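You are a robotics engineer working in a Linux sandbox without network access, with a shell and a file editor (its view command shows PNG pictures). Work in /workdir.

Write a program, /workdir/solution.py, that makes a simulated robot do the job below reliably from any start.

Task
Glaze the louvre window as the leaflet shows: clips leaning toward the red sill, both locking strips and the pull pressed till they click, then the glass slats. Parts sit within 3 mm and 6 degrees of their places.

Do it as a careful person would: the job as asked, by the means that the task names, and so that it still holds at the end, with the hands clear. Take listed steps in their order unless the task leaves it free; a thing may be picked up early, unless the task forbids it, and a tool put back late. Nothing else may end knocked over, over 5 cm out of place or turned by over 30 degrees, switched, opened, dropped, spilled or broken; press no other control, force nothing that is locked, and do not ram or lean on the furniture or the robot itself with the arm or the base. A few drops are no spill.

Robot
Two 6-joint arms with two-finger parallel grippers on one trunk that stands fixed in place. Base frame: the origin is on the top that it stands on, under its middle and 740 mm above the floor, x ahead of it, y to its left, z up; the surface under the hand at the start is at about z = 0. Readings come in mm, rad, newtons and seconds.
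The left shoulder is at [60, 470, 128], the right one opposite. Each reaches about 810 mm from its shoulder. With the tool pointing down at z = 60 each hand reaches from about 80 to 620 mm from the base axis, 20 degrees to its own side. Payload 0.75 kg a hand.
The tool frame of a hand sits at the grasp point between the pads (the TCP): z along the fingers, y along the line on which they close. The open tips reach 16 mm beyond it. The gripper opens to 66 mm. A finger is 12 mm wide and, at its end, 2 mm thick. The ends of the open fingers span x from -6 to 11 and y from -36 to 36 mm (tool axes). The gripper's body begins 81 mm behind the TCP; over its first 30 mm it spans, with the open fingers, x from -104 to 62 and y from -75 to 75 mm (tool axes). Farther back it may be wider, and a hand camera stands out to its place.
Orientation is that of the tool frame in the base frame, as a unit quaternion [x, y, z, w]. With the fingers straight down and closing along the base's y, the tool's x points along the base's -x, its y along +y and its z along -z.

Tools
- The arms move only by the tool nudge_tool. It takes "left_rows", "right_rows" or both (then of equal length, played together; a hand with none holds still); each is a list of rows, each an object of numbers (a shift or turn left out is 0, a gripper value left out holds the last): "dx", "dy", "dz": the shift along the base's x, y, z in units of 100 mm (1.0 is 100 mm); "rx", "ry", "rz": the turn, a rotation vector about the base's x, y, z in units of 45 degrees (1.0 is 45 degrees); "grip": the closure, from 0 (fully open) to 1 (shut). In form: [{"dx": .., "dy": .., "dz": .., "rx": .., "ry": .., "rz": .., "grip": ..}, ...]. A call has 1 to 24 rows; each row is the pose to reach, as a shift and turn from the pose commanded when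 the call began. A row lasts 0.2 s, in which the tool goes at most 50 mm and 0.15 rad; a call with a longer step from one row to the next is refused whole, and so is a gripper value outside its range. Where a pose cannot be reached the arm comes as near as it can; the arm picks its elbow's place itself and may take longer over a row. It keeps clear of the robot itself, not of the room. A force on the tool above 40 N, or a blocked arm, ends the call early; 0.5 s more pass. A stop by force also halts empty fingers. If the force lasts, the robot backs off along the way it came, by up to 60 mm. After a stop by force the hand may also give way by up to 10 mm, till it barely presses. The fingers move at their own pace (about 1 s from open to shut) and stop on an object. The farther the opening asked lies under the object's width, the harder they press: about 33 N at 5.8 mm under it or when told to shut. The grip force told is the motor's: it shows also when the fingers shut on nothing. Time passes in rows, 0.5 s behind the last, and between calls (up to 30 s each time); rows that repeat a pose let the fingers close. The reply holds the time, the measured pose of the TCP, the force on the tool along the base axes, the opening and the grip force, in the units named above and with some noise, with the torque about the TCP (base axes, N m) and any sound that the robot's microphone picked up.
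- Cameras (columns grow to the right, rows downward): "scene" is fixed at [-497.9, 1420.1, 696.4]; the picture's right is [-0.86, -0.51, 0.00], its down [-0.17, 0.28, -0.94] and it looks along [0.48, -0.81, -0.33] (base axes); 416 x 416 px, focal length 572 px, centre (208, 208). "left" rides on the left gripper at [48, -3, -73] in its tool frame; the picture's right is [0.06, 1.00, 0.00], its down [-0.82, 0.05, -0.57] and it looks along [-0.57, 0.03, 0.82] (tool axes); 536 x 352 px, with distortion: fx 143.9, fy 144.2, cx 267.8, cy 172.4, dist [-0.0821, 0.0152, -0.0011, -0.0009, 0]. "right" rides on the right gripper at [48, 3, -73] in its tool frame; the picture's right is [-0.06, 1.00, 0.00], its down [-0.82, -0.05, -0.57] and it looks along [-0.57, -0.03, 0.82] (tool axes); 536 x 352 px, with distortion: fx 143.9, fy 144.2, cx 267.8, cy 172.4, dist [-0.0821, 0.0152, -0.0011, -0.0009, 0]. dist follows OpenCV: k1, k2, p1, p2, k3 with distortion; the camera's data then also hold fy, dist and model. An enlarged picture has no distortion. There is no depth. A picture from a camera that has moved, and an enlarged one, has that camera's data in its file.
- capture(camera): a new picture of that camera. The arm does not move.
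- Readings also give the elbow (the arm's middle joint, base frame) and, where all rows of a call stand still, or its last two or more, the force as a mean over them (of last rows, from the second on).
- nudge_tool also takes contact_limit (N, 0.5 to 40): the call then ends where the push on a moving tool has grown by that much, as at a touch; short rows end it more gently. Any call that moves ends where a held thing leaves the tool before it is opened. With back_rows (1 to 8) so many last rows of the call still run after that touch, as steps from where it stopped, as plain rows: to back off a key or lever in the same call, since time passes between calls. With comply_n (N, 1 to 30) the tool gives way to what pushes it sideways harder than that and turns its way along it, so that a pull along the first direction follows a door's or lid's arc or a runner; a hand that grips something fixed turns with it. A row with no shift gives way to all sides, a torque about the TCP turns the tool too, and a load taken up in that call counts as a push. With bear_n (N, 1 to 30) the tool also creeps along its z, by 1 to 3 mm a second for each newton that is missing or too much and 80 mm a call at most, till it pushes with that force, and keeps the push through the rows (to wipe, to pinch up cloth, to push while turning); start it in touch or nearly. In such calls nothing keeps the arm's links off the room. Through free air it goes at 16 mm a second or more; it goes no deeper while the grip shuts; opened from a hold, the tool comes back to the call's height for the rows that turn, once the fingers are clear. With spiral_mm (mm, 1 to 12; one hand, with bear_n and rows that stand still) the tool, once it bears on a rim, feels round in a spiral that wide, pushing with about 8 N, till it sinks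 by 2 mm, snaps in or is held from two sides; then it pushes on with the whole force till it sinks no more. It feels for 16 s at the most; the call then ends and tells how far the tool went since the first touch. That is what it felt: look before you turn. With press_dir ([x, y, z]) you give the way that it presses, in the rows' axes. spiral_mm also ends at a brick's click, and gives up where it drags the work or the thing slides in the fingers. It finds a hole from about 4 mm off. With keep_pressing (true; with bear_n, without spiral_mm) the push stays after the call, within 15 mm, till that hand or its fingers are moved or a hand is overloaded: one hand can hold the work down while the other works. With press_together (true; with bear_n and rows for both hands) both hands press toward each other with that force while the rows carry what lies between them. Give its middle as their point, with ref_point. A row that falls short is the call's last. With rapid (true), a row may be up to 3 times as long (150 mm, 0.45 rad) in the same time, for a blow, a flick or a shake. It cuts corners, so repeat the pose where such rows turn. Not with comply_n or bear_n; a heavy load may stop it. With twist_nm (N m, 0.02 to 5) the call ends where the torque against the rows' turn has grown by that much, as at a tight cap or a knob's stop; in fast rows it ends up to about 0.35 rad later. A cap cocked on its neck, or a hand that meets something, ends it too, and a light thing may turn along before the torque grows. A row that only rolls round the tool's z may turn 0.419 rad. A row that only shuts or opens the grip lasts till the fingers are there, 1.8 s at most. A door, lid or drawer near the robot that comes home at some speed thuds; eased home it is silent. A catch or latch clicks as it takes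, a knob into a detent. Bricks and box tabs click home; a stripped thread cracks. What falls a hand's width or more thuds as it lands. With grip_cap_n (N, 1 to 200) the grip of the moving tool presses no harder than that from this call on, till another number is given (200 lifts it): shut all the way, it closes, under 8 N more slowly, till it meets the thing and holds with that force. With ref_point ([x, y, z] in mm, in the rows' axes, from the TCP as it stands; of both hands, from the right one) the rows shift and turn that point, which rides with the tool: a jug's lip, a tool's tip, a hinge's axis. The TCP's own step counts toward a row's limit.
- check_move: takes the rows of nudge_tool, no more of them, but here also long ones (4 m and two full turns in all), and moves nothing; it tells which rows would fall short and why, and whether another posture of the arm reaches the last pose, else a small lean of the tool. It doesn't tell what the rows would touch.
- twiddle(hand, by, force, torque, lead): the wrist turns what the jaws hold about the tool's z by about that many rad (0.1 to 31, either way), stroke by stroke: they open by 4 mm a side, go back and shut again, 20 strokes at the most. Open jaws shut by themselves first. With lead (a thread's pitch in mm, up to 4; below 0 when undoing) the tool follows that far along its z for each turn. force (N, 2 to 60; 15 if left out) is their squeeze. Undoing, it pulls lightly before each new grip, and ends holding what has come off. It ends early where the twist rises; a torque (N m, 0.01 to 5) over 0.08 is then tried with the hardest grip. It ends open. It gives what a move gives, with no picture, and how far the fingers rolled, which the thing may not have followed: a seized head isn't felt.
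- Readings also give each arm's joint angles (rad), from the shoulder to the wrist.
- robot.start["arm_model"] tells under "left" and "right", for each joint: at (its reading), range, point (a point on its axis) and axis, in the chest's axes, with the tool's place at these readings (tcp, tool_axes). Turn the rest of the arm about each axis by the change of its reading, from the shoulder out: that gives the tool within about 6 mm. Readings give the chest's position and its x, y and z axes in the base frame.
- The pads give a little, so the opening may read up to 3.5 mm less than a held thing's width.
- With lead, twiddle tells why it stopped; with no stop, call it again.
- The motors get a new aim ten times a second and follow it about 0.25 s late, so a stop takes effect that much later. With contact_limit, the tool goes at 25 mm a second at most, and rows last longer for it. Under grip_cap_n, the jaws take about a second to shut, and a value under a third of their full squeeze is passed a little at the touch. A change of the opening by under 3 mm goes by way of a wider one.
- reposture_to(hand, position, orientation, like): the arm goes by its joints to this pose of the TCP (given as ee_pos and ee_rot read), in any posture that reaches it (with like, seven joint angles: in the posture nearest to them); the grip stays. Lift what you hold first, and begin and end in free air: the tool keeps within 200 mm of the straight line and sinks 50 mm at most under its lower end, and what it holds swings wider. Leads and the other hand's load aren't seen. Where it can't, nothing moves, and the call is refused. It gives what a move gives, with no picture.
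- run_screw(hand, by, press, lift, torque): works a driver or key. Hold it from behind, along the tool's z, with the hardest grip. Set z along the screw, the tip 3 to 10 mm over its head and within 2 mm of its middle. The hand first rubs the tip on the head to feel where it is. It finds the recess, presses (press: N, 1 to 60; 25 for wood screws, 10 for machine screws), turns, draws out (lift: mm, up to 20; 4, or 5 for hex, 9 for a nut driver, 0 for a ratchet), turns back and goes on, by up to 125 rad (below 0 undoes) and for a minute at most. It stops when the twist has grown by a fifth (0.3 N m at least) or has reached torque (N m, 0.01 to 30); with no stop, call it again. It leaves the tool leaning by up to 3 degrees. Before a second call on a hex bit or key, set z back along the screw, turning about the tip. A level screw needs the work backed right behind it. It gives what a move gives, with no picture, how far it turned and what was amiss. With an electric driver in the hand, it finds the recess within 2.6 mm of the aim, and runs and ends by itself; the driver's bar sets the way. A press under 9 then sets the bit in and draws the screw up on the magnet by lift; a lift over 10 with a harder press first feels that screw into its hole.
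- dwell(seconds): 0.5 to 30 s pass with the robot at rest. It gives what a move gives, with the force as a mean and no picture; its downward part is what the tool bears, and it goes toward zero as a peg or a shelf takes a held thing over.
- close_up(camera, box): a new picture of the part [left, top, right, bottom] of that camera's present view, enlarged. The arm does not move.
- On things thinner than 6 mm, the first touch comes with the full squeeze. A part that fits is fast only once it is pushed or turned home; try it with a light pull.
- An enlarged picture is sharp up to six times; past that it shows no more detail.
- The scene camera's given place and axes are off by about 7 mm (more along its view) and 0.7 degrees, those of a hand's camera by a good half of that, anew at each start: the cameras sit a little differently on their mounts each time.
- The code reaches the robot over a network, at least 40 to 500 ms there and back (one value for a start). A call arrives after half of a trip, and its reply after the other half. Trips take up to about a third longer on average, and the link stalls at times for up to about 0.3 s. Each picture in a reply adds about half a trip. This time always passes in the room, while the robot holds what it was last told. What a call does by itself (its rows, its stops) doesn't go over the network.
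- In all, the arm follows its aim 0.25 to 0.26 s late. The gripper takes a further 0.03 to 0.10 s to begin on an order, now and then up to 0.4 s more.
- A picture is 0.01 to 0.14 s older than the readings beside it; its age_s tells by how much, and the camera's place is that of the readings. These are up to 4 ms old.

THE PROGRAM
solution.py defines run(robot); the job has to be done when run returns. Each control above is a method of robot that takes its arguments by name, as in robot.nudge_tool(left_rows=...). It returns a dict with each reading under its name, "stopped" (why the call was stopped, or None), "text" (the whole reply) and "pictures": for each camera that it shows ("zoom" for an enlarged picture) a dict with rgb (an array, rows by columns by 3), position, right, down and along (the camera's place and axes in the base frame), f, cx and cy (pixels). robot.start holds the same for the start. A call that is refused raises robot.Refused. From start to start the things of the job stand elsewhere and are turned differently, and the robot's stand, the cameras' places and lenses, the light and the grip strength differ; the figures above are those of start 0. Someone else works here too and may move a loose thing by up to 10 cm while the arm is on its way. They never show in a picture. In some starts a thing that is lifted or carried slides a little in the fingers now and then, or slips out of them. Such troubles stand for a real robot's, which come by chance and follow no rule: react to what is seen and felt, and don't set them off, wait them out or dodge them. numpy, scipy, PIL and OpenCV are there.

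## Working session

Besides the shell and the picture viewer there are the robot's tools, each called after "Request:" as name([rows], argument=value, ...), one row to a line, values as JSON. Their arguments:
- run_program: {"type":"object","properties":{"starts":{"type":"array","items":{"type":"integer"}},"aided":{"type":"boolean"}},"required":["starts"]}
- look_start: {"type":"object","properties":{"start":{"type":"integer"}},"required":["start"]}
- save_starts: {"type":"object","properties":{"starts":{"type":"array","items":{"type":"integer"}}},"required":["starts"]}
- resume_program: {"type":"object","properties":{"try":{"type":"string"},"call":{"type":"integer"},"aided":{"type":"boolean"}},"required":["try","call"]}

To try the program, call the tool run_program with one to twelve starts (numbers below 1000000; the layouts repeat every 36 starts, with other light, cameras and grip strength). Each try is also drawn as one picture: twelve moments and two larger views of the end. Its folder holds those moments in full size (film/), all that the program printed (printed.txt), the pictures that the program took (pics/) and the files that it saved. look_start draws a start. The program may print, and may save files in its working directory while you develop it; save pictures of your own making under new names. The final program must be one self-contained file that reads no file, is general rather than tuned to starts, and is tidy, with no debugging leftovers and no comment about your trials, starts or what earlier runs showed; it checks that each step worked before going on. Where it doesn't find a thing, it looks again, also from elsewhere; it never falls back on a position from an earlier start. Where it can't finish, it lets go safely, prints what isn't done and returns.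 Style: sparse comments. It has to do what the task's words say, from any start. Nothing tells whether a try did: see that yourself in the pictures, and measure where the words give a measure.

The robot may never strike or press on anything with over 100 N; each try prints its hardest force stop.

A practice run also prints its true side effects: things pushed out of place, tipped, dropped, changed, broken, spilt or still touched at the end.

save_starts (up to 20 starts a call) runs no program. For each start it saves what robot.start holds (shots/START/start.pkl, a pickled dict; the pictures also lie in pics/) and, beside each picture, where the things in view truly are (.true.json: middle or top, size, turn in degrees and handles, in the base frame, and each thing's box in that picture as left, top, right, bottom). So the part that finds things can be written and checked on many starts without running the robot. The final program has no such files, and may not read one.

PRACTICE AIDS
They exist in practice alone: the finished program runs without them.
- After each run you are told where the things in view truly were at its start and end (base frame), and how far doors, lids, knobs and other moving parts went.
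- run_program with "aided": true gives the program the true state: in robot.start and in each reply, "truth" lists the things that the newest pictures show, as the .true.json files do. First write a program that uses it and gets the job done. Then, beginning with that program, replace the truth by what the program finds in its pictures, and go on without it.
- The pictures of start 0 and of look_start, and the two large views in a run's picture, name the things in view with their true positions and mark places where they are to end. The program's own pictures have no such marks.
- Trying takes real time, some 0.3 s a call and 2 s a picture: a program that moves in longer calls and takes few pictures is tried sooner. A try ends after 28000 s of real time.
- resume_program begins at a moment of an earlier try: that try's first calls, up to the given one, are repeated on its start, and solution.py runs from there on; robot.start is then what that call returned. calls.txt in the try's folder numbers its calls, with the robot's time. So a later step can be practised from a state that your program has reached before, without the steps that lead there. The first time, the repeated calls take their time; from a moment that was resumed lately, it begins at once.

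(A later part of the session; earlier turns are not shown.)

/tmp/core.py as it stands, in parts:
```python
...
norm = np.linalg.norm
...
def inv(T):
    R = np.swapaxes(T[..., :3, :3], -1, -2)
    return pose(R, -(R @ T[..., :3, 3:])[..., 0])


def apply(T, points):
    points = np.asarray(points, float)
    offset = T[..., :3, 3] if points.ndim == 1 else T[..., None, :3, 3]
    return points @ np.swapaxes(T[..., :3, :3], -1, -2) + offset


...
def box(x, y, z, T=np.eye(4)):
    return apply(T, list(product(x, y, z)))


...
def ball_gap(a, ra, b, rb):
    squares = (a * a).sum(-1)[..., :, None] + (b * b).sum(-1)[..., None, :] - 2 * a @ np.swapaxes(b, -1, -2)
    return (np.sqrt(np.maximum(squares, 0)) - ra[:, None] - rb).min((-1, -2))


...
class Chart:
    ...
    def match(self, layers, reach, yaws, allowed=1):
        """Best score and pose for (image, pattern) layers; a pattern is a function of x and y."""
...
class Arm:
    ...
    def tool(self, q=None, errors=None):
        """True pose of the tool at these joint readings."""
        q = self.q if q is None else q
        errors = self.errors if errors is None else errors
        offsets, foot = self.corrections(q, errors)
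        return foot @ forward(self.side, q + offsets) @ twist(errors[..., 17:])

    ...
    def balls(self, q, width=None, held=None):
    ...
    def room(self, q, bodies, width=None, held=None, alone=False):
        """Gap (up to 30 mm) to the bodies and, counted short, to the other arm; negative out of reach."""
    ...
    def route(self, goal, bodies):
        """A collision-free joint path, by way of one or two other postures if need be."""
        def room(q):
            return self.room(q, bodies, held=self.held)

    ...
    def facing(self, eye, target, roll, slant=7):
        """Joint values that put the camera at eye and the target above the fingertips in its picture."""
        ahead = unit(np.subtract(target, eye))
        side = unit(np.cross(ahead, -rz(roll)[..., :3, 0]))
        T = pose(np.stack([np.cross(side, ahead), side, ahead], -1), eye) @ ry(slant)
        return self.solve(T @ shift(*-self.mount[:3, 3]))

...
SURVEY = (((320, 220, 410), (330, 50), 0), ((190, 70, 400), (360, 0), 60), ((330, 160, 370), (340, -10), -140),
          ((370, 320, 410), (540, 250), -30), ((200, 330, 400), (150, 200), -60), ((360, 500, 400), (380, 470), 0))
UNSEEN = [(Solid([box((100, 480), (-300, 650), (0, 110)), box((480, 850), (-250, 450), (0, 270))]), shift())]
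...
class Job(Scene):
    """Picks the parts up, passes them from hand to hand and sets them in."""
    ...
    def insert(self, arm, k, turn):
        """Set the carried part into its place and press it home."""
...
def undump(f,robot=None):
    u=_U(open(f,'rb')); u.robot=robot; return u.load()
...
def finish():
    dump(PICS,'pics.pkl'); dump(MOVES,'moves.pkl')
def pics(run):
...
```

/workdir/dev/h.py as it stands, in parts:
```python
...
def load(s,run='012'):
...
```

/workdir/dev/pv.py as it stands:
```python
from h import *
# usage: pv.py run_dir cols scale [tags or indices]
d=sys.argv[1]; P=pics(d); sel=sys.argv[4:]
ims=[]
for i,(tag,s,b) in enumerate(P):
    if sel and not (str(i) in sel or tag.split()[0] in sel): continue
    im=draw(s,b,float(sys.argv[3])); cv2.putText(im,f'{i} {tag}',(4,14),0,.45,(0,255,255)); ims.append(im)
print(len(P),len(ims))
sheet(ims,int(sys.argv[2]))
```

View /workdir/v/a.png

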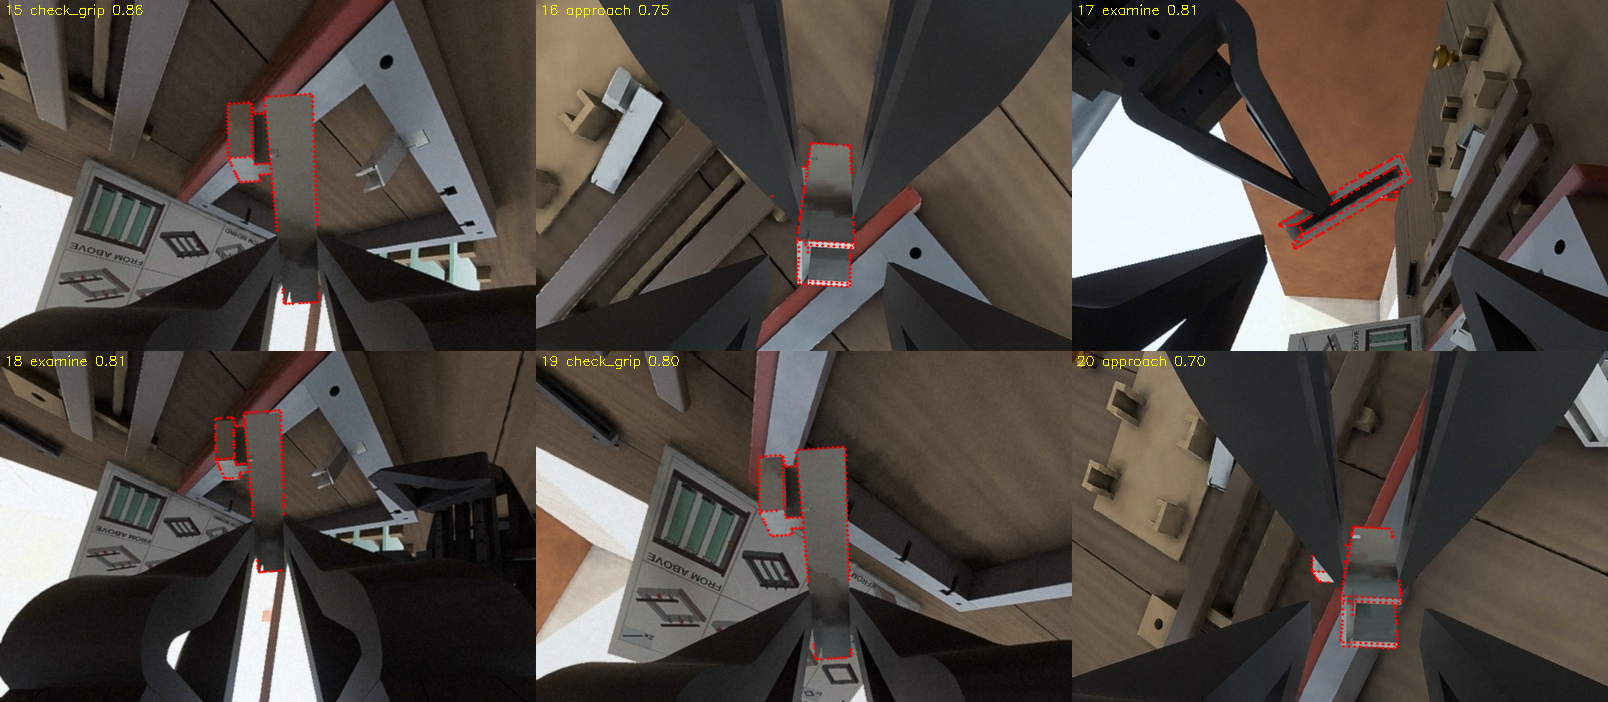

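```bash
cd /workdir/dev; ls ../shots | tr '\n' ' '; cat > p3.py <<'EOF'
from h import *
for s in range(36):
    try: st=pickle.load(open(f'/workdir/shots/{s}/start.pkl','rb'))
    except Exception as e: print(s,'none'); continue
    class Rb: start=st
    job=Job(Rb); L,R=job.arms
    out=[s,L.tool()[:3,3].round(),R.tool()[:3,3].round(),'room',L.room(L.q,UNSEEN).round(),R.room(R.q,UNSEEN).round(),'gap',ball_gap(*L.balls(L.q),*R.balls(R.q)).round()]
    bad=[]
    for arm, stops in ((R, SURVEY[3:]), (L, SURVEY), (R, SURVEY[:3])):
        for i,(eye, target, roll) in enumerate(stops):
            m=np.array([1,arm.side,1]); q=arm.facing(eye*m,np.r_[target,0]*m,roll*arm.side)
            try: arm.route(q,UNSEEN); arm.q=q
            except Trouble: bad.append((arm.name[0],i))
    print(*out,bad)
EOF
OMP_NUM_THREADS=1 python3 p3.py
```

```text
0 1 10 11 12 13 14 15 16 17 18 19 2 20 21 22 23 24 25 26 27 28 29 3 30 31 32 33 34 35 4 5 6 7 8 9 0 [346.  68. 220.] [ 348. -230.  223.] room 30.0 30.0 gap 141.0 []
1 [310. 172. 287.] [ 336. -102.  221.] room 30.0 30.0 gap 130.0 []
2 [320. 149. 265.] [339. -96. 222.] room 30.0 30.0 gap 94.0 []
3 [340. 244. 256.] [ 333. -112.  248.] room 30.0 30.0 gap 199.0 []
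4 [290. 301. 318.] [287.   4. 220.] room 30.0 -99.0 gap 163.0 [('r', 0), ('r', 1), ('r', 2), ('r', 0), ('r', 1), ('r', 2)]
5 [331. 123. 222.] [ 330. -121.  249.] room 30.0 30.0 gap 89.0 []
6 [349. 230. 248.] [280. -64. 274.] room 30.0 30.0 gap 145.0 []
7 [288.  13. 220.] [ 362. -355.  224.] room 30.0 30.0 gap 217.0 []
8 [348.  59. 221.] [ 331. -255.  280.] room 30.0 30.0 gap 166.0 []
9 [345.  74. 222.] [ 291. -201.  304.] room 30.0 30.0 gap 141.0 []
10 [350.  42. 221.] [ 377. -303.  224.] room 30.0 30.0 gap 188.0 []
11 [395. 472. 202.] [ 288. -305.  354.] room 17.0 30.0 gap 644.0 []
12 [332. 120. 222.] [ 316. -155.  224.] room 30.0 30.0 gap 119.0 []
13 [333. 114. 221.] [ 363. -207.  222.] room 30.0 30.0 gap 164.0 []
14 [320. 149. 244.] [ 328. -128.  223.] room 30.0 30.0 gap 121.0 []
15 [344.  75. 221.] [ 358. -216.  223.] room 30.0 30.0 gap 134.0 []
16 [342.  84. 221.] [ 303. -183.  265.] room 30.0 30.0 gap 116.0 []
17 [316. 158. 222.] [ 332. -117.  222.] room 30.0 30.0 gap 118.0 []
18 [332. 117. 223.] [ 320. -150.  262.] room 30.0 30.0 gap 115.0 []
19 [326. 136. 222.] [ 313. -163.  251.] room 30.0 30.0 gap 145.0 []
20 [278.  82. 276.] [ 297. -193.  271.] room 30.0 30.0 gap 118.0 []
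21 [340.  93. 221.] [ 297. -192.  281.] room 30.0 30.0 gap 139.0 []
22 [341.  90. 255.] [ 351. -225.  224.] room 30.0 30.0 gap 161.0 []
23 [276. 223. 323.] [277. -81. 275.] room 30.0 30.0 gap 152.0 []
24 [303. 183. 269.] [339. -93. 245.] room 30.0 30.0 gap 122.0 []
25 [352. 225. 223.] [ 322. -143.  248.] room 30.0 30.0 gap 213.0 []
26 [318. 154. 224.] [ 315. -159.  224.] room 30.0 30.0 gap 155.0 []
27 [328. 130. 222.] [ 312. -164.  223.] room 30.0 30.0 gap 136.0 []
28 [332. 121. 264.] [ 316. -157.  275.] room 30.0 30.0 gap 121.0 []
29 [343.  78. 220.] [ 321. -147.  222.] room 30.0 30.0 gap 67.0 []
30 [320. 152. 278.] [ 324. -138.  222.] room 30.0 30.0 gap 143.0 []
31 [335. 111. 221.] [ 315. -160.  223.] room 30.0 30.0 gap 114.0 []
32 [314. 162. 222.] [ 326. -133.  222.] room 30.0 30.0 gap 138.0 []
33 [350.  42. 220.] [ 374. -372.  292.] room 30.0 30.0 gap 266.0 []
34 [311. 170. 260.] [ 331. -121.  222.] room 30.0 30.0 gap 138.0 []
35 [351.  32. 220.] [ 282. -214.  286.] room -99.0 30.0 gap 111.0 [('l', 0), ('l', 1), ('l', 2), ('l', 3), ('l', 4), ('l', 5)]
```

```bash
cd /workdir; grep -E '^(!!|END|> |   (seek|bring|plan|snatch|examine))|heard' runs/034_start164/log.txt | cut -c1-130 | awk '/fill .* 6$/,0' | head -150
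```

```text
> fill #495 t1126 cpu75 6
> pick #495 t1126 cpu75
> locate #495 t1126 cpu75 ('strip', [364.0, -109.0, 15.0])
   seek strip 0.88 [ 360.7 -107.6   16.9] tilt 3 low 6.7 pic 130
   plan 7.4 right [0. 1. 7.] [-0.   -0.71 -0.71] 21 34
   bring right [ inf 7.18]
> hand_over #509 t1159 cpu77 right
   bring left [1.83]
> insert #522 t1188 cpu78 left 6
!!  the strip does not go in
> recover #602 t1339 cpu84
   examine 0.77 [-1.11 -0.31 -0.08 -0.68 10.49 -0.75] pic 175
   bring left [7.39  inf]
> insert #615 t1366 cpu87 left 6
!!  the strip does not go in
> recover #682 t1504 cpu91
   examine 0.85 [-0.1  -0.06 -1.93 -0.48  1.59  0.15] pic 201
   bring left [ inf  inf 9.76]
> hand_over #695 t1531 cpu94 left
   bring right [ inf 8.72]
> hand_over #709 t1570 cpu95 right
   bring left [1.42]
> insert #721 t1597 cpu95 left 6
   #733 nudge_tool | None | heard: snap
END 6 0.85 off 0.6 apart 1.1 turned 1.9 [-0.51 -0.17  0.01  0.05 -1.9   0.04] 1 pic 211
> fill #738 t1625 cpu96 7
> pick #738 t1625 cpu96
> locate #738 t1625 cpu96 ('strip', [311.0, 103.0, 18.0])
   seek strip 0.57 [307.2  84.7   6.6] tilt 44 low -3.4 pic 213
   seek strip 0.71 [298.   63.4  11.3] tilt 93 low -0.5 pic 215
   plan inf
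   snatch inf left [-3. -1.  6.] [ 0.04 -0.25  0.97] 12.0 24.0
!!  no hand gets at the strip
> recover #747 t1645 cpu101
> pick #748 t1650 cpu101
> locate #748 t1650 cpu101 ('strip', [296.0, 63.0, 11.0])
   seek strip 0.68 [296.5  63.1   8.8] tilt 97 low -3.2 pic 217
   plan inf
   snatch inf left [-3. -1.  6.] [ 0.11 -0.25  0.96] 12.0 24.0
!!  no hand gets at the strip
> recover #752 t1655 cpu104
> pick #753 t1660 cpu104
> locate #753 t1660 cpu104 ('strip', [295.0, 63.0, 9.0])
   seek strip 0.00 [295.2  63.   15.1] tilt 2 low 4.9 pic 219
> search #757 t1666 cpu105 ('strip', [295.0, 63.0, 9.0])
!!  the strip is not where it was
> recover #761 t1672 cpu108
> pick #762 t1677 cpu108
> locate #762 t1677 cpu108 ('strip', [165.0, 162.0, 23.0])
   seek strip 0.96 [160.1 170.5  12.8] tilt 1 low 2.3 pic 221
   plan 2.7 right [ -0. -29.   8.] [ 0.    0.5  -0.87] 21 34
   bring right [2.5]
> insert #777 t1708 cpu110 right 7
> press #794 t1738 cpu111 ('strip', [416.0, -60.0, 41.0])
   #799 nudge_tool | None | heard: snap
END 7 0.83 off 2.3 apart 3.2 turned 0.9 [ 1.51 -0.02 -1.75  0.44 -0.82 -0.15] 2 pic 229
> fill #804 t1764 cpu112 8
> pick #804 t1764 cpu112
> locate #804 t1764 cpu112 ('pull', [552.0, -168.0, 10.0])
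   seek pull 0.86 [ 549.1 -167.2   17.9] tilt 0 low 0.4 pic 231
   plan 0.7 right [-0.  0. 18.] [-0.43 -0.25 -0.87] 26.0 39.0
   bring right [0.72]
> insert #818 t1795 cpu114 right 8
   #830 nudge_tool | None | heard: snap
END 8 0.90 off 0.5 apart 0.6 turned 0.3 [-0.41  0.07  0.26  0.14  0.25  0.  ] 3 pic 237
> fill #835 t1827 cpu115 9
> pick #835 t1827 cpu115
> locate #835 t1827 cpu115 ('slat', [379.0, 416.0, 51.0])
   seek slat 0.99 [380.2 416.3  51.3] tilt 0 low 5.8 pic 239
   plan 0.0 left [ 0.  0. 27.] [-0.  0. -1.] 5 18
   bring left [0.]
> insert #850 t1863 cpu116 left 9
END 9 0.85 off 1.7 apart 2.1 turned 0.3 [-1.23  0.61 -1.02  0.2   0.2  -0.11] 3 pic 247
> fill #870 t1910 cpu119 10
> pick #870 t1910 cpu119
> locate #870 t1910 cpu120 ('slat', [319.0, 416.0, 53.0])
!!  no free path for the right arm
   seek slat 0.86 [319.7 415.4  51.5] tilt 0 low 6.0 pic 249
   plan 0.0 left [ 0.  0. 27.] [-0.  0. -1.] 5 18
   bring left [0.]
> insert #886 t1951 cpu124 left 10
END 10 0.75 off 1.8 apart 2.6 turned 0.6 [ 1.18 -0.18  1.37 -0.51 -0.32 -0.08] 3 pic 257
> fill #905 t1998 cpu126 11
> pick #905 t1998 cpu126
> locate #905 t1998 cpu126 ('slat', [260.0, 415.0, 53.0])
   seek slat 0.97 [260.5 414.8  51.9] tilt 0 low 6.4 pic 259
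   plan 0.0 left [ 0.  0. 27.] [-0.  0. -1.] 5 18
   bring left [0.]
> insert #919 t2035 cpu127 left 11
END 11 0.86 off 1.4 apart 2.1 turned 1.1 [ 1.04 -0.27  0.92  1.1  -0.27  0.  ] 3 pic 267
> finish #939 t2082 cpu129
```

```bash
cd /workdir; python3 - <<'EOF'
import sys; sys.path.insert(0,'/workdir/dev')
from h import *
for s in (4,7,35):
    st=pickle.load(open(f'/workdir/shots/{s}/start.pkl','rb'))
    class Rb: start=st
    job=Job(Rb); print(s,[a.q for a in job.arms])
print([(j['range']) for j in st['arm_model']['left']['joints']] if 'joints' in st['arm_model']['left'] else st['arm_model']['left'])
EOF
sed -n '/hand_over #509/,/recover #602/p' runs/034_start164/log.txt | cut -c1-150 | head -75
```

```text
4 [array([-0.63, -0.19,  1.48, -0.  ,  1.87, -0.63]), array([1.12, 0.83, 0.28, 0.  , 2.05, 1.11])]
7 [array([-1.11,  0.65,  0.62, -0.  ,  1.9 , -1.1 ]), array([ 0.36, -0.11,  1.71, -0.  ,  1.56,  0.36])]
35 [array([-0.98,  0.83,  0.27, -0.  ,  2.06, -0.98]), array([ 0.86, -0.04,  1.42, -0.  ,  1.78,  0.85])]
{'at': [0.98402, 0.83305, 0.0, 0.27454, 0.00122, 2.05879, 0.97529], 'range': [[-3.05433, 3.05433], [-1.81514, 1.22173], [0.0, 0.0], [0.03491, 3.10669], [-3.05433, 3.05433], [-1.8326, 2.19911], [-3.05433, 3.05433]], 'point': [[60.0, 470.0, -48.0], [60.0, 470.0, 0.0], [60.0, 470.0, 0.0], [205.1, 251.8, 157.8], [304.1, 102.8, 247.1], [353.7, 28.3, 291.8], [352.2, 30.4, 187.1]], 'axis': [[0.0, 0.0, -1.0], [0.8327, 0.5537, 0.0], [0.0, 0.0, 0.0], [0.8327, 0.5537, 0.0], [-0.4953, 0.745, -0.4469], [0.833, 0.5532, -0.0011], [0.0146, -0.02, 0.9997]], 'slides': [False, False, False, False, False, False, False], 'tcp': [350.8, 32.3, 92.1], 'tool_axes': [[-0.9999, 0.0083, 0.0139], [0.0085, 0.9998, 0.0199], [-0.0138, 0.02, -0.9997]]}
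> hand_over #509 t1159 cpu77 right
   #513 l approach w34.1 z194.1 miss [ 0.9  0.  -0.6] [-0.1 -0.3  0.1] F [ 13. -10.   2.]
   fit approach strip q 0.84 d [ 1.86  1.56 -4.14] [0.36 0.72 0.39] pic 134
   #515 l grasp w34.1 z169.0 miss [-1.2  0.1 -0.3] [-0.3 -0.4 -0.1] F [ 2. -0.  5.]
   #516 l settle w34.1 z160.8 miss [-0.6 -0.2 -2.3] [ 0.1  0.2 -0.3] F [ 2. -1.  3.]
   #517 l settle w34.1 z162.1 miss [ 0.  -0.2 -1. ] [-0.   0.  -0.1] F [-2.  1. -4.]
   #518 l grasp w34.1 z152.5 miss [ 0.4 -0.2 -0.4] [-0.1  0.1 -0.1] F [ 2. -1.  4.]
   width 19.8 of 21.0
   #521 r back_off w28.0 z213.4 miss [-0.6  0.7 -0.1] [ 0.2 -0.2 -0.2] F [-1.  0. -7.]
   bring left [1.83]
> insert #522 t1188 cpu78 left 6
   sight left True 0.81 [ 2.14  0.66  0.07  0.41 -0.13 -0.  ]
   #526 l insert w19.8 z65.2 miss [-0.8  0.6 -0.3] [0.3 0.  0.1] F [1. 1. 3.]
   sight left True 0.73 [ 0.56 -0.84 -0.34 -0.17 -0.09  0.13]
   sight right True 0.73 [ 0.12  1.97  0.93  0.2  -0.27 -0.39]
   fit check_grip strip q 0.88 d [ 1.99 -0.14  5.26] [ 0.05  2.28 -0.23] pic 136
   tips [[-1.6, 0.1, 20.9], [-1.6, 0.1, 22.2]]
   #530 l enter_pegs w19.8 z56.6 miss [-0.8 -0.2  0.3] [-0.   0.   0.1] F [ 3. -6. -1.]
   #531 l settle w19.8 z53.2 miss [0.2 0.4 0.4] [0.2 0.2 0.1] F [ 0. -1.  3.]
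   #532 l settle w19.8 z52.9 miss [-0.2 -0.4  0.1] [-0.1  0.   0.1] F [-4.  3. -0.]
   #533 l enter_pegs w19.8 z48.2 miss [0.5 0.  2.9] [-0.1  0.2 -0.1] F [-0. -1.  9.]
   heights [5.53 6.45]
   #534 l enter_pegs w19.8 z48.1 miss [ 0.9 -0.4  2.7] [0.2 0.2 0.1] F [-7.  9.  4.]
   wiggled [5.36 6.39]
   #535 l enter_pegs w19.8 z48.3 miss [ 0.9 -0.3  3. ] [-0.3  0.5 -0. ] F [-7.  5.  3.]
   wiggled [5.12 7.43]
   #536 l enter_pegs w19.8 z48.2 miss [ 1.7 -1.5  2.8] [-0.2  0.4  0.3] F [ 6. -9. -0.]
   wiggled [5.13 7.04]
   sight left True 0.72 [ 1.62 -1.47 -0.66 -0.09 -0.08  0.04]
   sight right True 0.74 [ 0.94  0.8  -0.02  0.22 -0.28 -0.11]
   fit check_grip strip q 0.82 d [ 0.22 -0.15 -0.13] [0.56 1.79 0.02] pic 138
   tips [[0.7, 0.5, 3.4], [0.2, 0.5, 7.9]]
   #539 l swing w19.8 z47.8 miss [ 1.1 -0.3  3. ] [-0.1  0.4  0.1] F [ 5. -5.  0.]
   sight left True 0.69 [ 0.55 -0.26  0.22 -0.04 -0.    0.06]
   sight right True 0.73 [ 0.69  0.43  0.11  0.1  -0.19 -0.08]
   fit check_grip strip q 0.88 d [-0.15  0.01 -0.19] [-0.02  1.68  0.44] pic 140
   tips [[0.3, 0.8, 4.3], [-1.6, 0.8, 6.1]]
   #542 l swing w19.8 z48.1 miss [ 1.7 -1.7  3.1] [-0.4  0.6  0.5] F [ 6. -6. -1.]
   sight left True 0.71 [ 2.24 -1.5  -0.26 -0.   -0.13  0.53]
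   sight right True 0.73 [ 0.89  0.27 -0.04  0.09 -0.19 -0.02]
   fit check_grip strip q 0.85 d [-0.23  1.36 -0.26] [0.11 1.73 0.63] pic 142
   tips [[-1.5, -0.2, 3.8], [-2.4, -0.2, 6.7]]
   #545 l insert w19.8 z64.2 miss [1.4 0.2 1.9] [ 0.   0.4 -0.5] F [-1.  1. -6.]
   sight left True 0.73 [ 0.05 -0.06 -0.14 -0.01 -0.04 -0.02]
   sight right True 0.73 [ 0.57 -0.17 -0.47 -0.04 -0.13 -0.03]
   fit check_grip strip q 0.81 d [-0.78  0.29  0.77] [-0.17  1.54  0.68] pic 144
   tips [[0.8, 0.5, 20.5], [-2.6, 0.4, 24.3]]
   #548 l enter_pegs w19.8 z58.1 miss [ 0.5 -0.7  1.7] [-0.4  0.2  0. ] F [-6.  5.  0.]
   #549 l settle w19.8 z51.7 miss [-1.3  1.1 -1.2] [ 0.2 -0.1 -0.1] F [-2.  2.  1.]
   #550 l settle w19.8 z52.9 miss [ 0.3 -1.   0. ] [-0.1 -0.   0.4] F [-4.  3. -2.]
   #551 l settle w19.8 z53.9 miss [ 0.2 -0.6  1. ] [-0.2  0.1  0.2] F [ 6. -7. -4.]
   #552 l enter_pegs w19.8 z48.0 miss [-0.1 -0.   2.6] [-0.2  0.2 -0.1] F [-2. -1. 10.]
   heights [5.26 6.28]
   sight left True 0.71 [ 0.06  0.09 -0.26 -0.03 -0.02 -0.08]
   sight right True 0.74 [ 0.55  0.12  0.1   0.04 -0.15 -0.03]
   fit check_grip strip q 0.79 d [2.55 0.15 0.11] [0.01 1.75 0.73] pic 146
   tips [[0.3, 2.3, 4.9], [-0.0, 2.3, 6.0]]
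   #555 l swing w19.8 z47.8 miss [ 2.  -0.1  3.6] [-0.4  0.6  0.4] F [ 4. -4.  0.]
   sight left True 0.67 [ 0.21 -0.2  -0.34 -0.   -0.02 -0.06]
   sight right True 0.73 [ 0.53  0.17  0.17 -0.01 -0.1  -0.03]
   fit check_grip strip q 0.71 d [0.32 0.35 0.29] [0.19 1.63 1.11] pic 148
   tips [[-0.1, 2.2, 4.3], [0.1, 2.2, 7.5]]
   #558 l swing w19.8 z47.5 miss [2.1 0.  3.4] [-0.3  0.4 -0.1] F [ 8. -7. -2.]
   sight left True 0.65 [ 1.03 -0.39  0.1  -0.04 -0.08  0.13]
   sight right True 0.71 [ 0.39 -0.   -0.04  0.01 -0.13 -0.02]
   fit check_grip strip q 0.82 d [-2.28  1.41 -0.46] [1.09 1.54 0.76] pic 150
   tips [[-2.2, -0.5, 2.0], [-1.8, -0.6, 8.4]]
   #561 l insert w19.8 z63.9 miss [0.3 0.3 0.4] [-0.1  0.2 -0.2] F [-0.  0. -8.]
   sight left True 0.77 [-0.43  0.27 -0.06  0.06  0.07 -0.03]
   sight right True 0.73 [ 0.34 -0.16  0.01 -0.07 -0.06 -0.01]
   fit check_grip strip q 0.83 d [-0.53  1.23  0.7 ] [-0.38  1.25  0.81] pic 152
   tips [[-1.4, -0.4, 20.2], [-2.1, -0.5, 25.7]]
   #564 l enter_pegs w19.8 z55.9 miss [-0.1  0.6 -0.2] [ 0.2  0.2 -0. ] F [-8.  6. -1.]
   #565 l settle w19.8 z52.6 miss [-1.  -0.1 -0. ] [-0. -0. -0.] F [ 0. -2.  4.]
   #566 l enter_pegs w19.8 z47.2 miss [-0.1  0.4  2.1] [ 0.2  0.1 -0.2] F [-1.  0. 11.]
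```

```bash
cd /workdir/dev; python3 pv.py 034_start164 3 1 132 133 134 135 136 137; cd ..; grep -h -A12 -E '^> insert .* [67]$' runs/0{24,27,34}_*/log.txt | awk '/^> insert/{n=0} /fit check_grip/{if(!n++)print}' | cut -c1-90
```

```text
269 6
   fit check_grip strip q 0.88 d [-1.92  0.85  0.93] [-0.33 -1.69 -0.14] pic 64
   fit check_grip strip q 0.84 d [-3.59 -0.26  1.71] [-0.83 -0.14 -0.05] pic 76
   fit check_grip strip q 0.83 d [-1.    0.19  1.95] [-0.38 -0.55 -0.04] pic 97
   fit check_grip strip q 0.81 d [ 0.45  2.03 -1.86] [ 1.1  -1.14 -0.33] pic 62
   fit check_grip strip q 0.84 d [0.33 1.9  3.28] [ 0.62 -0.47 -0.16] pic 79
   fit check_grip strip q 0.52 d [-0.88  0.92  1.61] [ 1.22 -0.1   0.41] pic 91
   fit check_grip strip q 0.93 d [ 0.46 -0.12  0.53] [ 0.05 -1.61 -0.1 ] pic 117
   fit check_grip strip q 0.60 d [0.03 0.05 0.89] [-2.25 -0.03 -0.42] pic 140
   fit check_grip strip q 0.73 d [ 0.61 -0.51  3.71] [-1.    1.15  0.12] pic 146
   fit check_grip strip q 0.86 d [0.24 0.35 0.65] [-0.2   0.19  0.55] pic 77
   fit check_grip strip q 0.79 d [-0.06 -2.83 -0.3 ] [-0.82  2.71 -0.09] pic 87
   fit check_grip strip q 0.72 d [ 1.07 -1.01 -0.66] [-0.   -0.04 -0.45] pic 93
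   fit check_grip strip q 0.70 d [ 0.29 -0.47  0.12] [ 0.65 -2.55 -0.48] pic 115
   fit check_grip strip q 0.76 d [-1.98  0.95  2.72] [1.83 1.8  1.08] pic 130
   fit check_grip strip q 0.83 d [0.21 1.2  3.66] [ 0.06 -0.82  0.59] pic 141
   fit check_grip strip q 0.64 d [ 0.84  1.12 -1.69] [-0.26 -3.17  0.41] pic 152
   fit check_grip strip q 0.89 d [ 0.09 -1.85 -2.76] [ 0.22 -2.86 -0.07] pic 85
   fit check_grip strip q 0.77 d [ 0.31 -3.4   1.67] [ 0.95  0.73 -0.39] pic 106
   fit check_grip strip q 0.84 d [-2.56 -0.98 -3.9 ] [ 0.69 -2.23 -0.07] pic 71
   fit check_grip strip q 0.88 d [-1.94  0.31  2.55] [-0.06 -1.94  0.31] pic 98
   fit check_grip strip q 0.84 d [-0.08  0.01  1.  ] [0.74 0.7  0.11] pic 82
   fit check_grip strip q 0.85 d [ 0.3  -0.51  0.42] [0.48 0.1  0.01] pic 88
   fit check_grip strip q 0.78 d [0.17 0.64 0.61] [0.49 0.87 0.04] pic 97
   fit check_grip strip q 0.83 d [ 0.15 -0.45  0.67] [ 0.16 -0.45 -0.01] pic 103
   fit check_grip strip q 0.70 d [-0.14  0.1   0.57] [ 0.33  0.22 -0.12] pic 118
   fit check_grip strip q 0.73 d [ 0.57 -1.51  0.11] [ 0.63 -3.04 -0.27] pic 124
   fit check_grip strip q 0.83 d [0.17 0.88 0.57] [-0.11 -0.25 -0.05] pic 132
   fit check_grip strip q 0.76 d [ 0.06  0.29 -0.16] [ 0.25  0.38 -0.19] pic 138
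   fit check_grip strip q 0.73 d [ 0.5  -0.07 -0.55] [ 0.54 -0.53 -0.23] pic 149
   fit check_grip strip q 0.77 d [0.15 2.   0.32] [ 0.04 -0.48 -0.04] pic 160
   fit check_grip strip q 0.84 d [ 0.26 -3.35  1.19] [-0.08 -0.46  0.28] pic 178
   fit check_grip strip q 0.87 d [ 0.45  0.   -4.21] [ 0.26  1.07 -0.49] pic 188
   fit check_grip strip q 0.79 d [-0.37 -0.24  0.75] [ 2.22 -0.64  0.5 ] pic 85
   fit check_grip strip q 0.77 d [-0.07 -0.59  1.55] [ 1.52 -0.14 -0.39] pic 97
   fit check_grip strip q 0.76 d [-1.6   1.46  3.23] [-0.    1.31  0.14] pic 118
   fit check_grip strip q 0.65 d [-0.7   0.25  1.58] [ 0.3   0.29 -0.25] pic 140
   fit check_grip strip q 0.88 d [0.66 1.53 1.85] [ 0.18 -1.06  0.05] pic 147
   fit check_grip strip q 0.78 d [-1.94  0.16 -0.94] [-0.03 -0.66  0.27] pic 154
   fit check_grip strip q 0.86 d [-1.65 -0.08 -0.07] [-0.34 -2.37  0.42] pic 166
   fit check_grip strip q 0.85 d [-0.48  1.01  2.51] [ 1.03  3.25 -0.02] pic 176
   fit check_grip strip q 0.76 d [-1.88 -0.46 -0.74] [ 0.04  0.97 -0.  ] pic 187
   fit check_grip strip q 0.82 d [-1.89  0.03 -0.57] [-0.11 -0.29  0.02] pic 196
   fit check_grip strip q 0.70 d [-1.12 -0.36  4.07] [ 0.3   0.   -0.04] pic 75
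   fit check_grip strip q 0.71 d [-1.5  -0.13 -1.01] [2.4  1.31 0.28] pic 93
   fit check_grip strip q 0.81 d [ 3.71  0.37 -0.12] [-0.14  0.82 -0.23] pic 104
   fit check_grip strip q 0.84 d [-3.46  0.64 -2.32] [-0.18 -0.05  0.22] pic 80
   fit check_grip strip q 0.76 d [-3.6  -0.18  2.5 ] [0.39 2.44 0.18] pic 94
   fit check_grip strip q 0.76 d [ 2.55 -0.58 -1.93] [ 0.34 -0.37  0.27] pic 71
   fit check_grip strip q 0.79 d [-2.63 -0.54  1.71] [0.94 0.6  0.03] pic 83
   fit check_grip strip q 0.72 d [ 0.06  1.2  -1.3 ] [ 0.8  -1.13 -0.38] pic 60
   fit check_grip strip q 0.33 d [-0.41  1.45  2.9 ] [ 0.54 -2.07 -0.22] pic 92
   fit check_grip strip q 0.79 d [-0.11 -0.04  0.39] [ 0.39  2.84 -0.25] pic 141
   fit check_grip strip q 0.78 d [0.69 1.49 1.54] [-0.31 -0.01 -0.41] pic 174
   fit check_grip strip q 0.79 d [-0.28 -0.05 -5.83] [ 0.63  0.06 -0.41] pic 63
   fit check_grip strip q 0.83 d [-0.31 -2.92 -1.29] [0.44 1.41 0.39] pic 73
   fit check_grip strip q 0.79 d [ 0.39 -0.6   5.25] [ 0.98 -1.51  0.12] pic 70
   fit check_grip strip q 0.70 d [ 0.06 -0.56  3.52] [-0.37 -1.27  0.06] pic 93
   fit check_grip strip q 0.82 d [ 3.65 -0.3   2.96] [-0.71  0.17 -0.19] pic 123
   fit check_grip strip q 0.83 d [ 4.69  0.2  -2.5 ] [ 0.16  0.69 -0.04] pic 133
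   fit check_grip strip q 0.85 d [-0.33 -5.08 -0.23] [ 0.54 -1.06 -0.1 ] pic 82
   fit check_grip strip q 0.89 d [ 0.41 -1.45 -1.16] [ 0.43  0.88 -0.1 ] pic 98
   fit check_grip strip q 0.86 d [ 2.36 -0.15  4.06] [0.51 0.82 0.08] pic 72
   fit check_grip strip q 0.74 d [ 2.86 -0.05 -2.41] [ 0.37  0.61 -0.33] pic 84
   fit check_grip strip q 0.74 d [-0.08  1.52 -0.38] [ 6.43 -0.91 -0.42] pic 79
   fit check_grip strip q 0.86 d [0.16 0.84 2.08] [-1.96 -0.05  0.28] pic 99
   fit check_grip strip q 0.80 d [0.82 0.54 3.04] [-0.71  0.24 -0.06] pic 70
   fit check_grip strip q 0.79 d [ 1.  -0.4 -3. ] [-0.47  0.34 -0.71] pic 80
   fit check_grip strip q 0.88 d [-3.34  0.21 -1.48] [-0.9   1.53  0.66] pic 79
   fit check_grip strip q 0.81 d [-2.73 -0.26  0.61] [0.62 0.48 0.05] pic 89
   fit check_grip strip q 0.74 d [0.11 1.38 0.62] [-2.24  0.83  0.54] pic 62
   fit check_grip strip q 0.84 d [-0.66  3.47 -1.55] [-0.12  0.69  0.44] pic 72
   fit check_grip strip q 0.80 d [0.31 0.78 1.25] [ 0.74  1.13 -0.09] pic 85
   fit check_grip strip q 0.78 d [-0.42 -0.35 -3.03] [-1.22 -1.03 -0.09] pic 100
   fit check_grip strip q 0.71 d [-0.19 -0.05  1.08] [ 0.7   0.78 -0.28] pic 69
   fit check_grip strip q 0.91 d [-0.57 -2.22  2.19] [ 0.02  0.39 -0.08] pic 91
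   fit check_grip strip q 0.85 d [ 0.65 -0.01  4.39] [0.82 1.51 0.24] pic 69
   fit check_grip strip q 0.70 d [ 2.3  -0.41 -1.29] [-0.41  1.48  0.04] pic 85
   fit check_grip strip q 0.57 d [ 1.1  -0.3   5.18] [-0.02 -1.05  0.09] pic 66
   fit check_grip strip q 0.80 d [ 0.75 -3.12 -0.53] [ 0.28  1.38 -0.03] pic 78
   fit check_grip strip q 0.79 d [-0.8   2.26 -2.51] [ 0.01 -0.47  0.19] pic 89
   fit check_grip strip q 0.76 d [-3.17  0.64 -0.86] [-0.37  1.74  0.04] pic 85
   fit check_grip strip q 0.81 d [ 4.15 -0.17 -2.63] [-0.12  1.12  0.16] pic 97
   fit check_grip strip q 0.74 d [2.12 0.75 3.24] [ 0.33  0.36 -0.05] pic 75
   fit check_grip strip q 0.71 d [-1.76  0.06 -2.02] [0.26 0.95 0.9 ] pic 85
   fit check_grip strip q 0.88 d [ 1.99 -0.14  5.26] [ 0.05  2.28 -0.23] pic 136
   fit check_grip strip q 0.89 d [-1.02  0.91  0.74] [ 0.1  -0.13  0.13] pic 177
   fit check_grip strip q 0.71 d [ 0.54  0.57 -0.3 ] [-0.13 -0.61  0.11] pic 207
   fit check_grip strip q 0.81 d [-0.34 -0.34 -0.99] [-0.87  0.87 -0.11] pic 225
```

View /workdir/v/a.png

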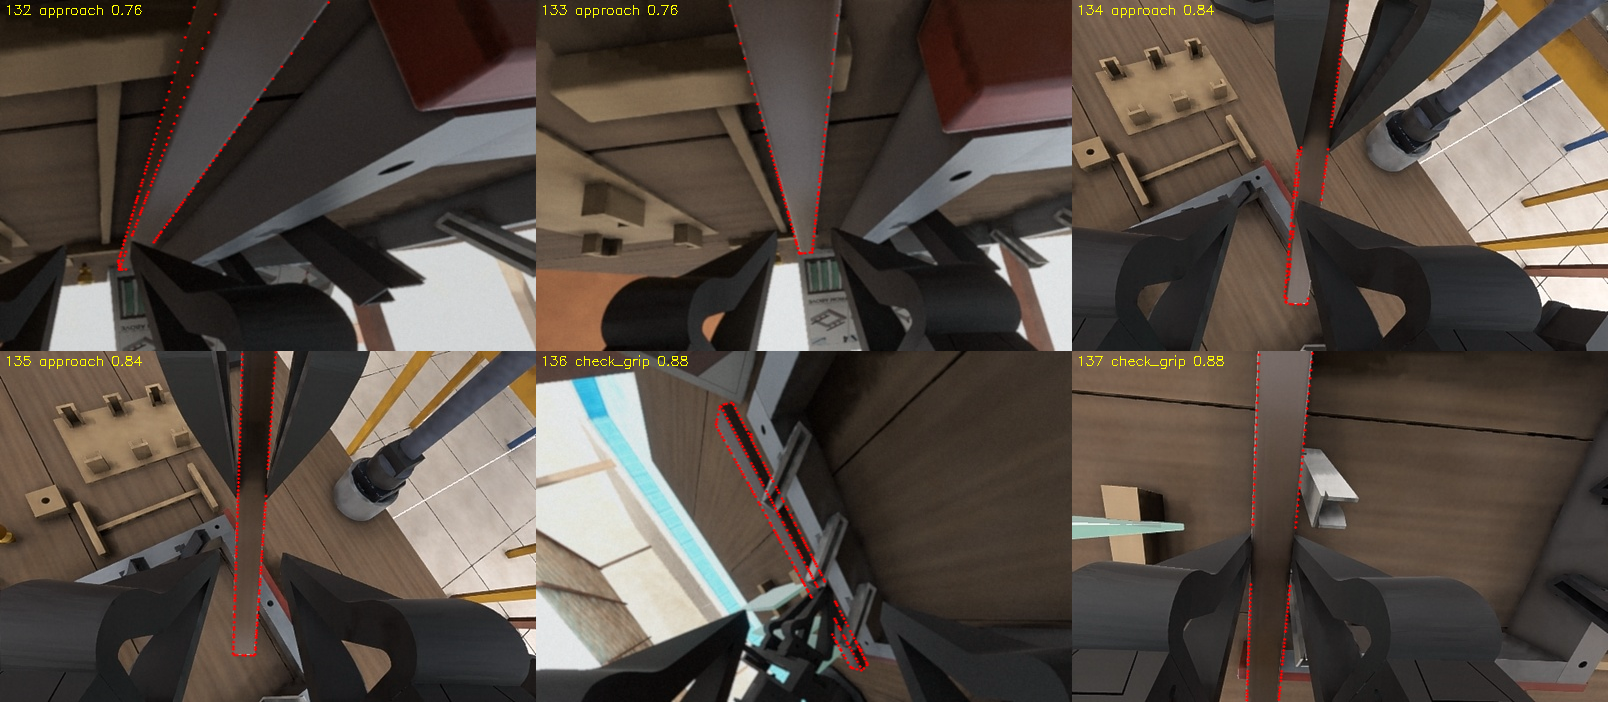

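```bash
cd /workdir; cat > dev/u5.py <<'EOF'
import re,glob,numpy as np
rows=[]
for f in sorted(glob.glob('/workdir/runs/0[23][0-9]_*/log.txt')):
    a=None;ho=False;seek=None
    for l in open(f):
        if l.startswith('> pick'): ho=False;a=None
        if l.startswith('> hand_over'): ho=True
        if l.startswith('> recover'): a=None
        m=re.match(r'   seek strip (\S+) \[([^\]]*)\] tilt (\d+) low (\S+)',l)
        if m: seek=(float(m.group(2).split()[2]),int(m.group(3)))
        m=re.match(r'   fit (approach|check_grip) strip q (\S+) d \[([^\]]*)\]',l)
        if m:
            d=np.array(m.group(3).split(),float)
            if m.group(1)=='approach': a=d
            elif a is not None:
                if float(m.group(2))>.62: rows.append((f.split('/')[-2],ho,seek,a[2],d[2],np.linalg.norm(a)))
                a=None
for ho in (False,True):
    r=np.array([x[3:5] for x in rows if x[1]==ho]); print(ho,len(r),'mean',r.mean(0),'sd',r.std(0),'sum',r.sum(1).mean(),r.sum(1).std(),'corr',np.corrcoef(r.T)[0,1])
for x in rows:
    if not x[1]: print(x[0],x[2],x[3],x[4],end=' | ')
EOF
python3 dev/u5.py
```

```text
False 38 mean [ 3.74789474 -1.42736842] sd [2.98945265 2.01952402] sum 2.3205263157894733 3.095628451940797 corr -0.2842665722398116
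True 33 mean [-3.34757576  1.59090909] sd [3.21408362 1.90969673] sum -1.7566666666666666 3.190822698764301 corr -0.3092189652132143
022_start41 (15.9, 1) 3.93 -2.43 | 022_start42 (16.1, 2) 3.25 -3.39 | 022_start72 (11.1, 1) 1.34 -2.69 | 024_start77 (16.4, 1) 2.72 0.93 | 024_start78 (14.1, 2) 1.44 -1.86 | 024_start82 (16.1, 2) 1.05 0.65 | 024_start82 (14.3, 2) 7.77 -0.3 | 024_start83 (13.9, 1) 5.82 -0.66 | 024_start83 (17.4, 3) 3.78 -1.69 | 024_start84 (15.2, 2) 4.33 -2.76 | 024_start90 (14.8, 0) 6.18 1.0 | 024_start90 (17.6, 1) 3.11 -4.21 | 024_start99 (16.6, 0) 2.21 -0.12 | 026_start90 (17.5, 0) 8.55 -1.87 | 026_start90 (17.1, 2) 8.9 -2.37 | 027_start109 (15.2, 1) 6.9 -2.32 | 027_start109 (16.5, 0) 3.41 2.5 | 027_start113 (14.5, 0) 4.04 -1.93 | 027_start114 (14.5, 1) 3.38 -1.3 | 027_start118 (16.5, 1) 8.03 -5.83 | 027_start118 (16.1, 0) 7.57 -1.29 | 027_start119 (16.9, 2) -0.54 5.25 | 027_start119 (15.3, 1) 9.56 -2.5 | 027_start120 (16.1, 3) 3.26 -0.23 | 027_start123 (5.6, 2) -5.71 -2.41 | 027_start126 (15.2, 2) 4.36 -0.38 | 027_start127 (10.3, 0) 3.3 -3.0 | 027_start135 (14.9, 0) 4.92 0.61 | 032_start114 (10.4, 1) 0.4 -1.46 | 033_start119 (15.2, 1) 6.55 -5.24 | 034_start146 (16.3, 2) 2.0 -1.55 | 034_start147 (14.0, 4) 3.92 -3.03 | 034_start148 (14.9, 1) 0.08 1.08 | 034_start152 (15.7, 0) 2.71 -1.29 | 034_start158 (14.4, 1) 3.89 -2.51 | 034_start160 (15.3, 2) 4.09 -2.63 | 034_start161 (9.0, 2) 1.79 -2.02 | 034_start164 (12.8, 1) 0.13 -0.99 | 
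```

```bash
cd /workdir/dev; cat > u6.py <<'EOF'
from h import *
import re
out=[]
for f in sorted(glob.glob('/workdir/runs/0[23][0-9]_*/log.txt')):
    if int(f.split('/')[-2][:3])<27: continue
    L=open(f).read().split('\n'); P=None
    for i,l in enumerate(L):
        if re.match(r'> insert .* [67]$',l):
            j=next((k for k in range(i+1,len(L)) if L[k].startswith(('>','!!'))),len(L)-1)
            seg=L[i:j+1]; fits=[x for x in seg if 'fit check_grip' in x and float(x.split()[4])>.62]
            if not fits: continue
            P=P or undump(f.replace('log.txt','pics.pkl'))
            n=int(fits[0].split()[-1]); T=P[n][2][0][1]; s=P[n+1][1]
            tool=s.camera@inv(s.arm.mount)
            z=apply(inv(T)@tool,box((-1.5,8.4),(-10.5,10.5),(16,)))[:,2].min()
            ups=sum(' insert w' in x for x in seg)
            out.append((round(z,1),f.split('/')[-2],len(fits),ups,any('snap' in x for x in seg),seg[-1][:28]))
for o in sorted(out): print(*o)
EOF
OMP_NUM_THREADS=1 python3 u6.py
```

```text
-7.8 027_start119 7 4 False !!  the frame is not where i
-5.5 027_start114 12 6 False !!  the strip does not go in
-4.8 027_start119 10 6 False !!  the strip does not go in
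-4.5 034_start164 17 6 False !!  the strip does not go in
-4.4 034_start164 12 6 False !!  the strip does not go in
-3.5 027_start114 15 7 False !!  the strip does not go in
-3.2 027_start123 3 3 False > press #335 t704 cpu60 ('st
-2.6 027_start119 2 3 False > press #576 t1136 cpu78 ('s
-2.2 027_start126 2 3 False > press #354 t696 cpu69 ('st
-2.2 034_start161 2 3 False > press #341 t714 cpu62 ('st
-2.1 034_start152 4 3 False > press #330 t672 cpu58 ('st
-2.0 027_start127 2 3 False > press #326 t723 cpu59 ('st
-1.3 027_start126 2 3 False > press #448 t894 cpu78 ('st
-0.8 034_start147 4 3 False > press #363 t718 cpu64 ('st
-0.7 027_start113 2 3 False > press #377 t721 cpu66 ('st
-0.6 034_start148 2 3 False > press #381 t748 cpu64 ('st
-0.3 027_start109 2 3 False > press #388 t771 cpu73 ('st
-0.1 027_start135 2 3 False > press #384 t776 cpu64 ('st
0.1 034_start146 2 3 False > press #283 t521 cpu56 ('st
0.4 034_start148 5 4 False > press #321 t626 cpu59 ('st
0.7 034_start158 2 3 False > press #345 t694 cpu60 ('st
1.0 027_start114 2 3 False > press #274 t539 cpu58 ('st
1.2 029_start123 2 3 False > press #393 t829 cpu7 ('str
1.2 034_start164 2 3 False > press #794 t1738 cpu111 ('
1.5 027_start120 3 3 False > press #425 t840 cpu78 ('st
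1.7 034_start160 3 3 True > fill #385 t813 cpu66 7
1.8 027_start135 2 3 True > fill #350 t715 cpu61 7
2.0 027_start114 4 3 True > fill #631 t1219 cpu100 8
2.8 027_start120 2 3 False > press #351 t699 cpu70 ('st
2.8 034_start164 2 3 True > fill #738 t1625 cpu96 7
2.9 034_start160 3 3 True > fill #423 t884 cpu70 8
2.9 034_start161 3 3 False > press #386 t811 cpu67 ('st
3.3 034_start146 3 3 False > press #334 t623 cpu62 ('st
3.4 027_start113 2 3 True > fill #333 t635 cpu63 7
3.4 027_start118 2 3 True > fill #331 t646 cpu61 8
3.4 034_start158 2 3 False > press #389 t780 cpu65 ('st
4.0 027_start109 4 3 True > fill #355 t712 cpu70 7
4.0 032_start114 2 3 True > fill #357 t712 cpu11 8
4.1 034_start152 3 3 False > press #376 t763 cpu63 ('st
4.4 027_start123 2 3 False > press #381 t796 cpu63 ('st
4.9 033_start119 1 3 False > press #443 t893 cpu10 ('st
5.1 027_start119 2 3 True > fill #622 t1223 cpu82 8
5.4 027_start127 3 3 True > fill #376 t830 cpu64 8
5.8 034_start147 2 3 True > fill #405 t792 cpu68 8
6.1 033_start119 2 3 False > press #396 t795 cpu5 ('str
6.6 027_start118 2 3 False > press #284 t550 cpu57 ('st
```

```bash
cd /workdir/dev; grep -E 'find strip' ../runs/034_start164/log.txt; python3 pv.py 034_start164 3 .9 213 214 215 216 217 218; grep -h 'seek strip' ../runs/0{27,34}*/log.txt | awk '{print $3}' | sort | tr '\n' ' '
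```

```text
   find strip 0.47 0.90 [ 364. -109.   17.]
   find strip 0.34 0.67 [310. 103.  17.]
   find strip 0.26 0.60 [425. -31.  11.]
   find strip 0.21 0.74 [165. 162.  21.]
269 6
0.00 0.00 0.46 0.51 0.52 0.53 0.54 0.57 0.57 0.57 0.58 0.59 0.68 0.70 0.71 0.80 0.85 0.85 0.88 0.88 0.88 0.88 0.88 0.89 0.89 0.90 0.91 0.91 0.91 0.91 0.91 0.92 0.92 0.92 0.92 0.93 0.93 0.93 0.93 0.93 0.94 0.94 0.95 0.95 0.95 0.95 0.95 0.95 0.96 0.96 0.96 0.97 0.97 0.97 0.97 0.97 0.98 0.98 0.98 0.98 0.99 
```

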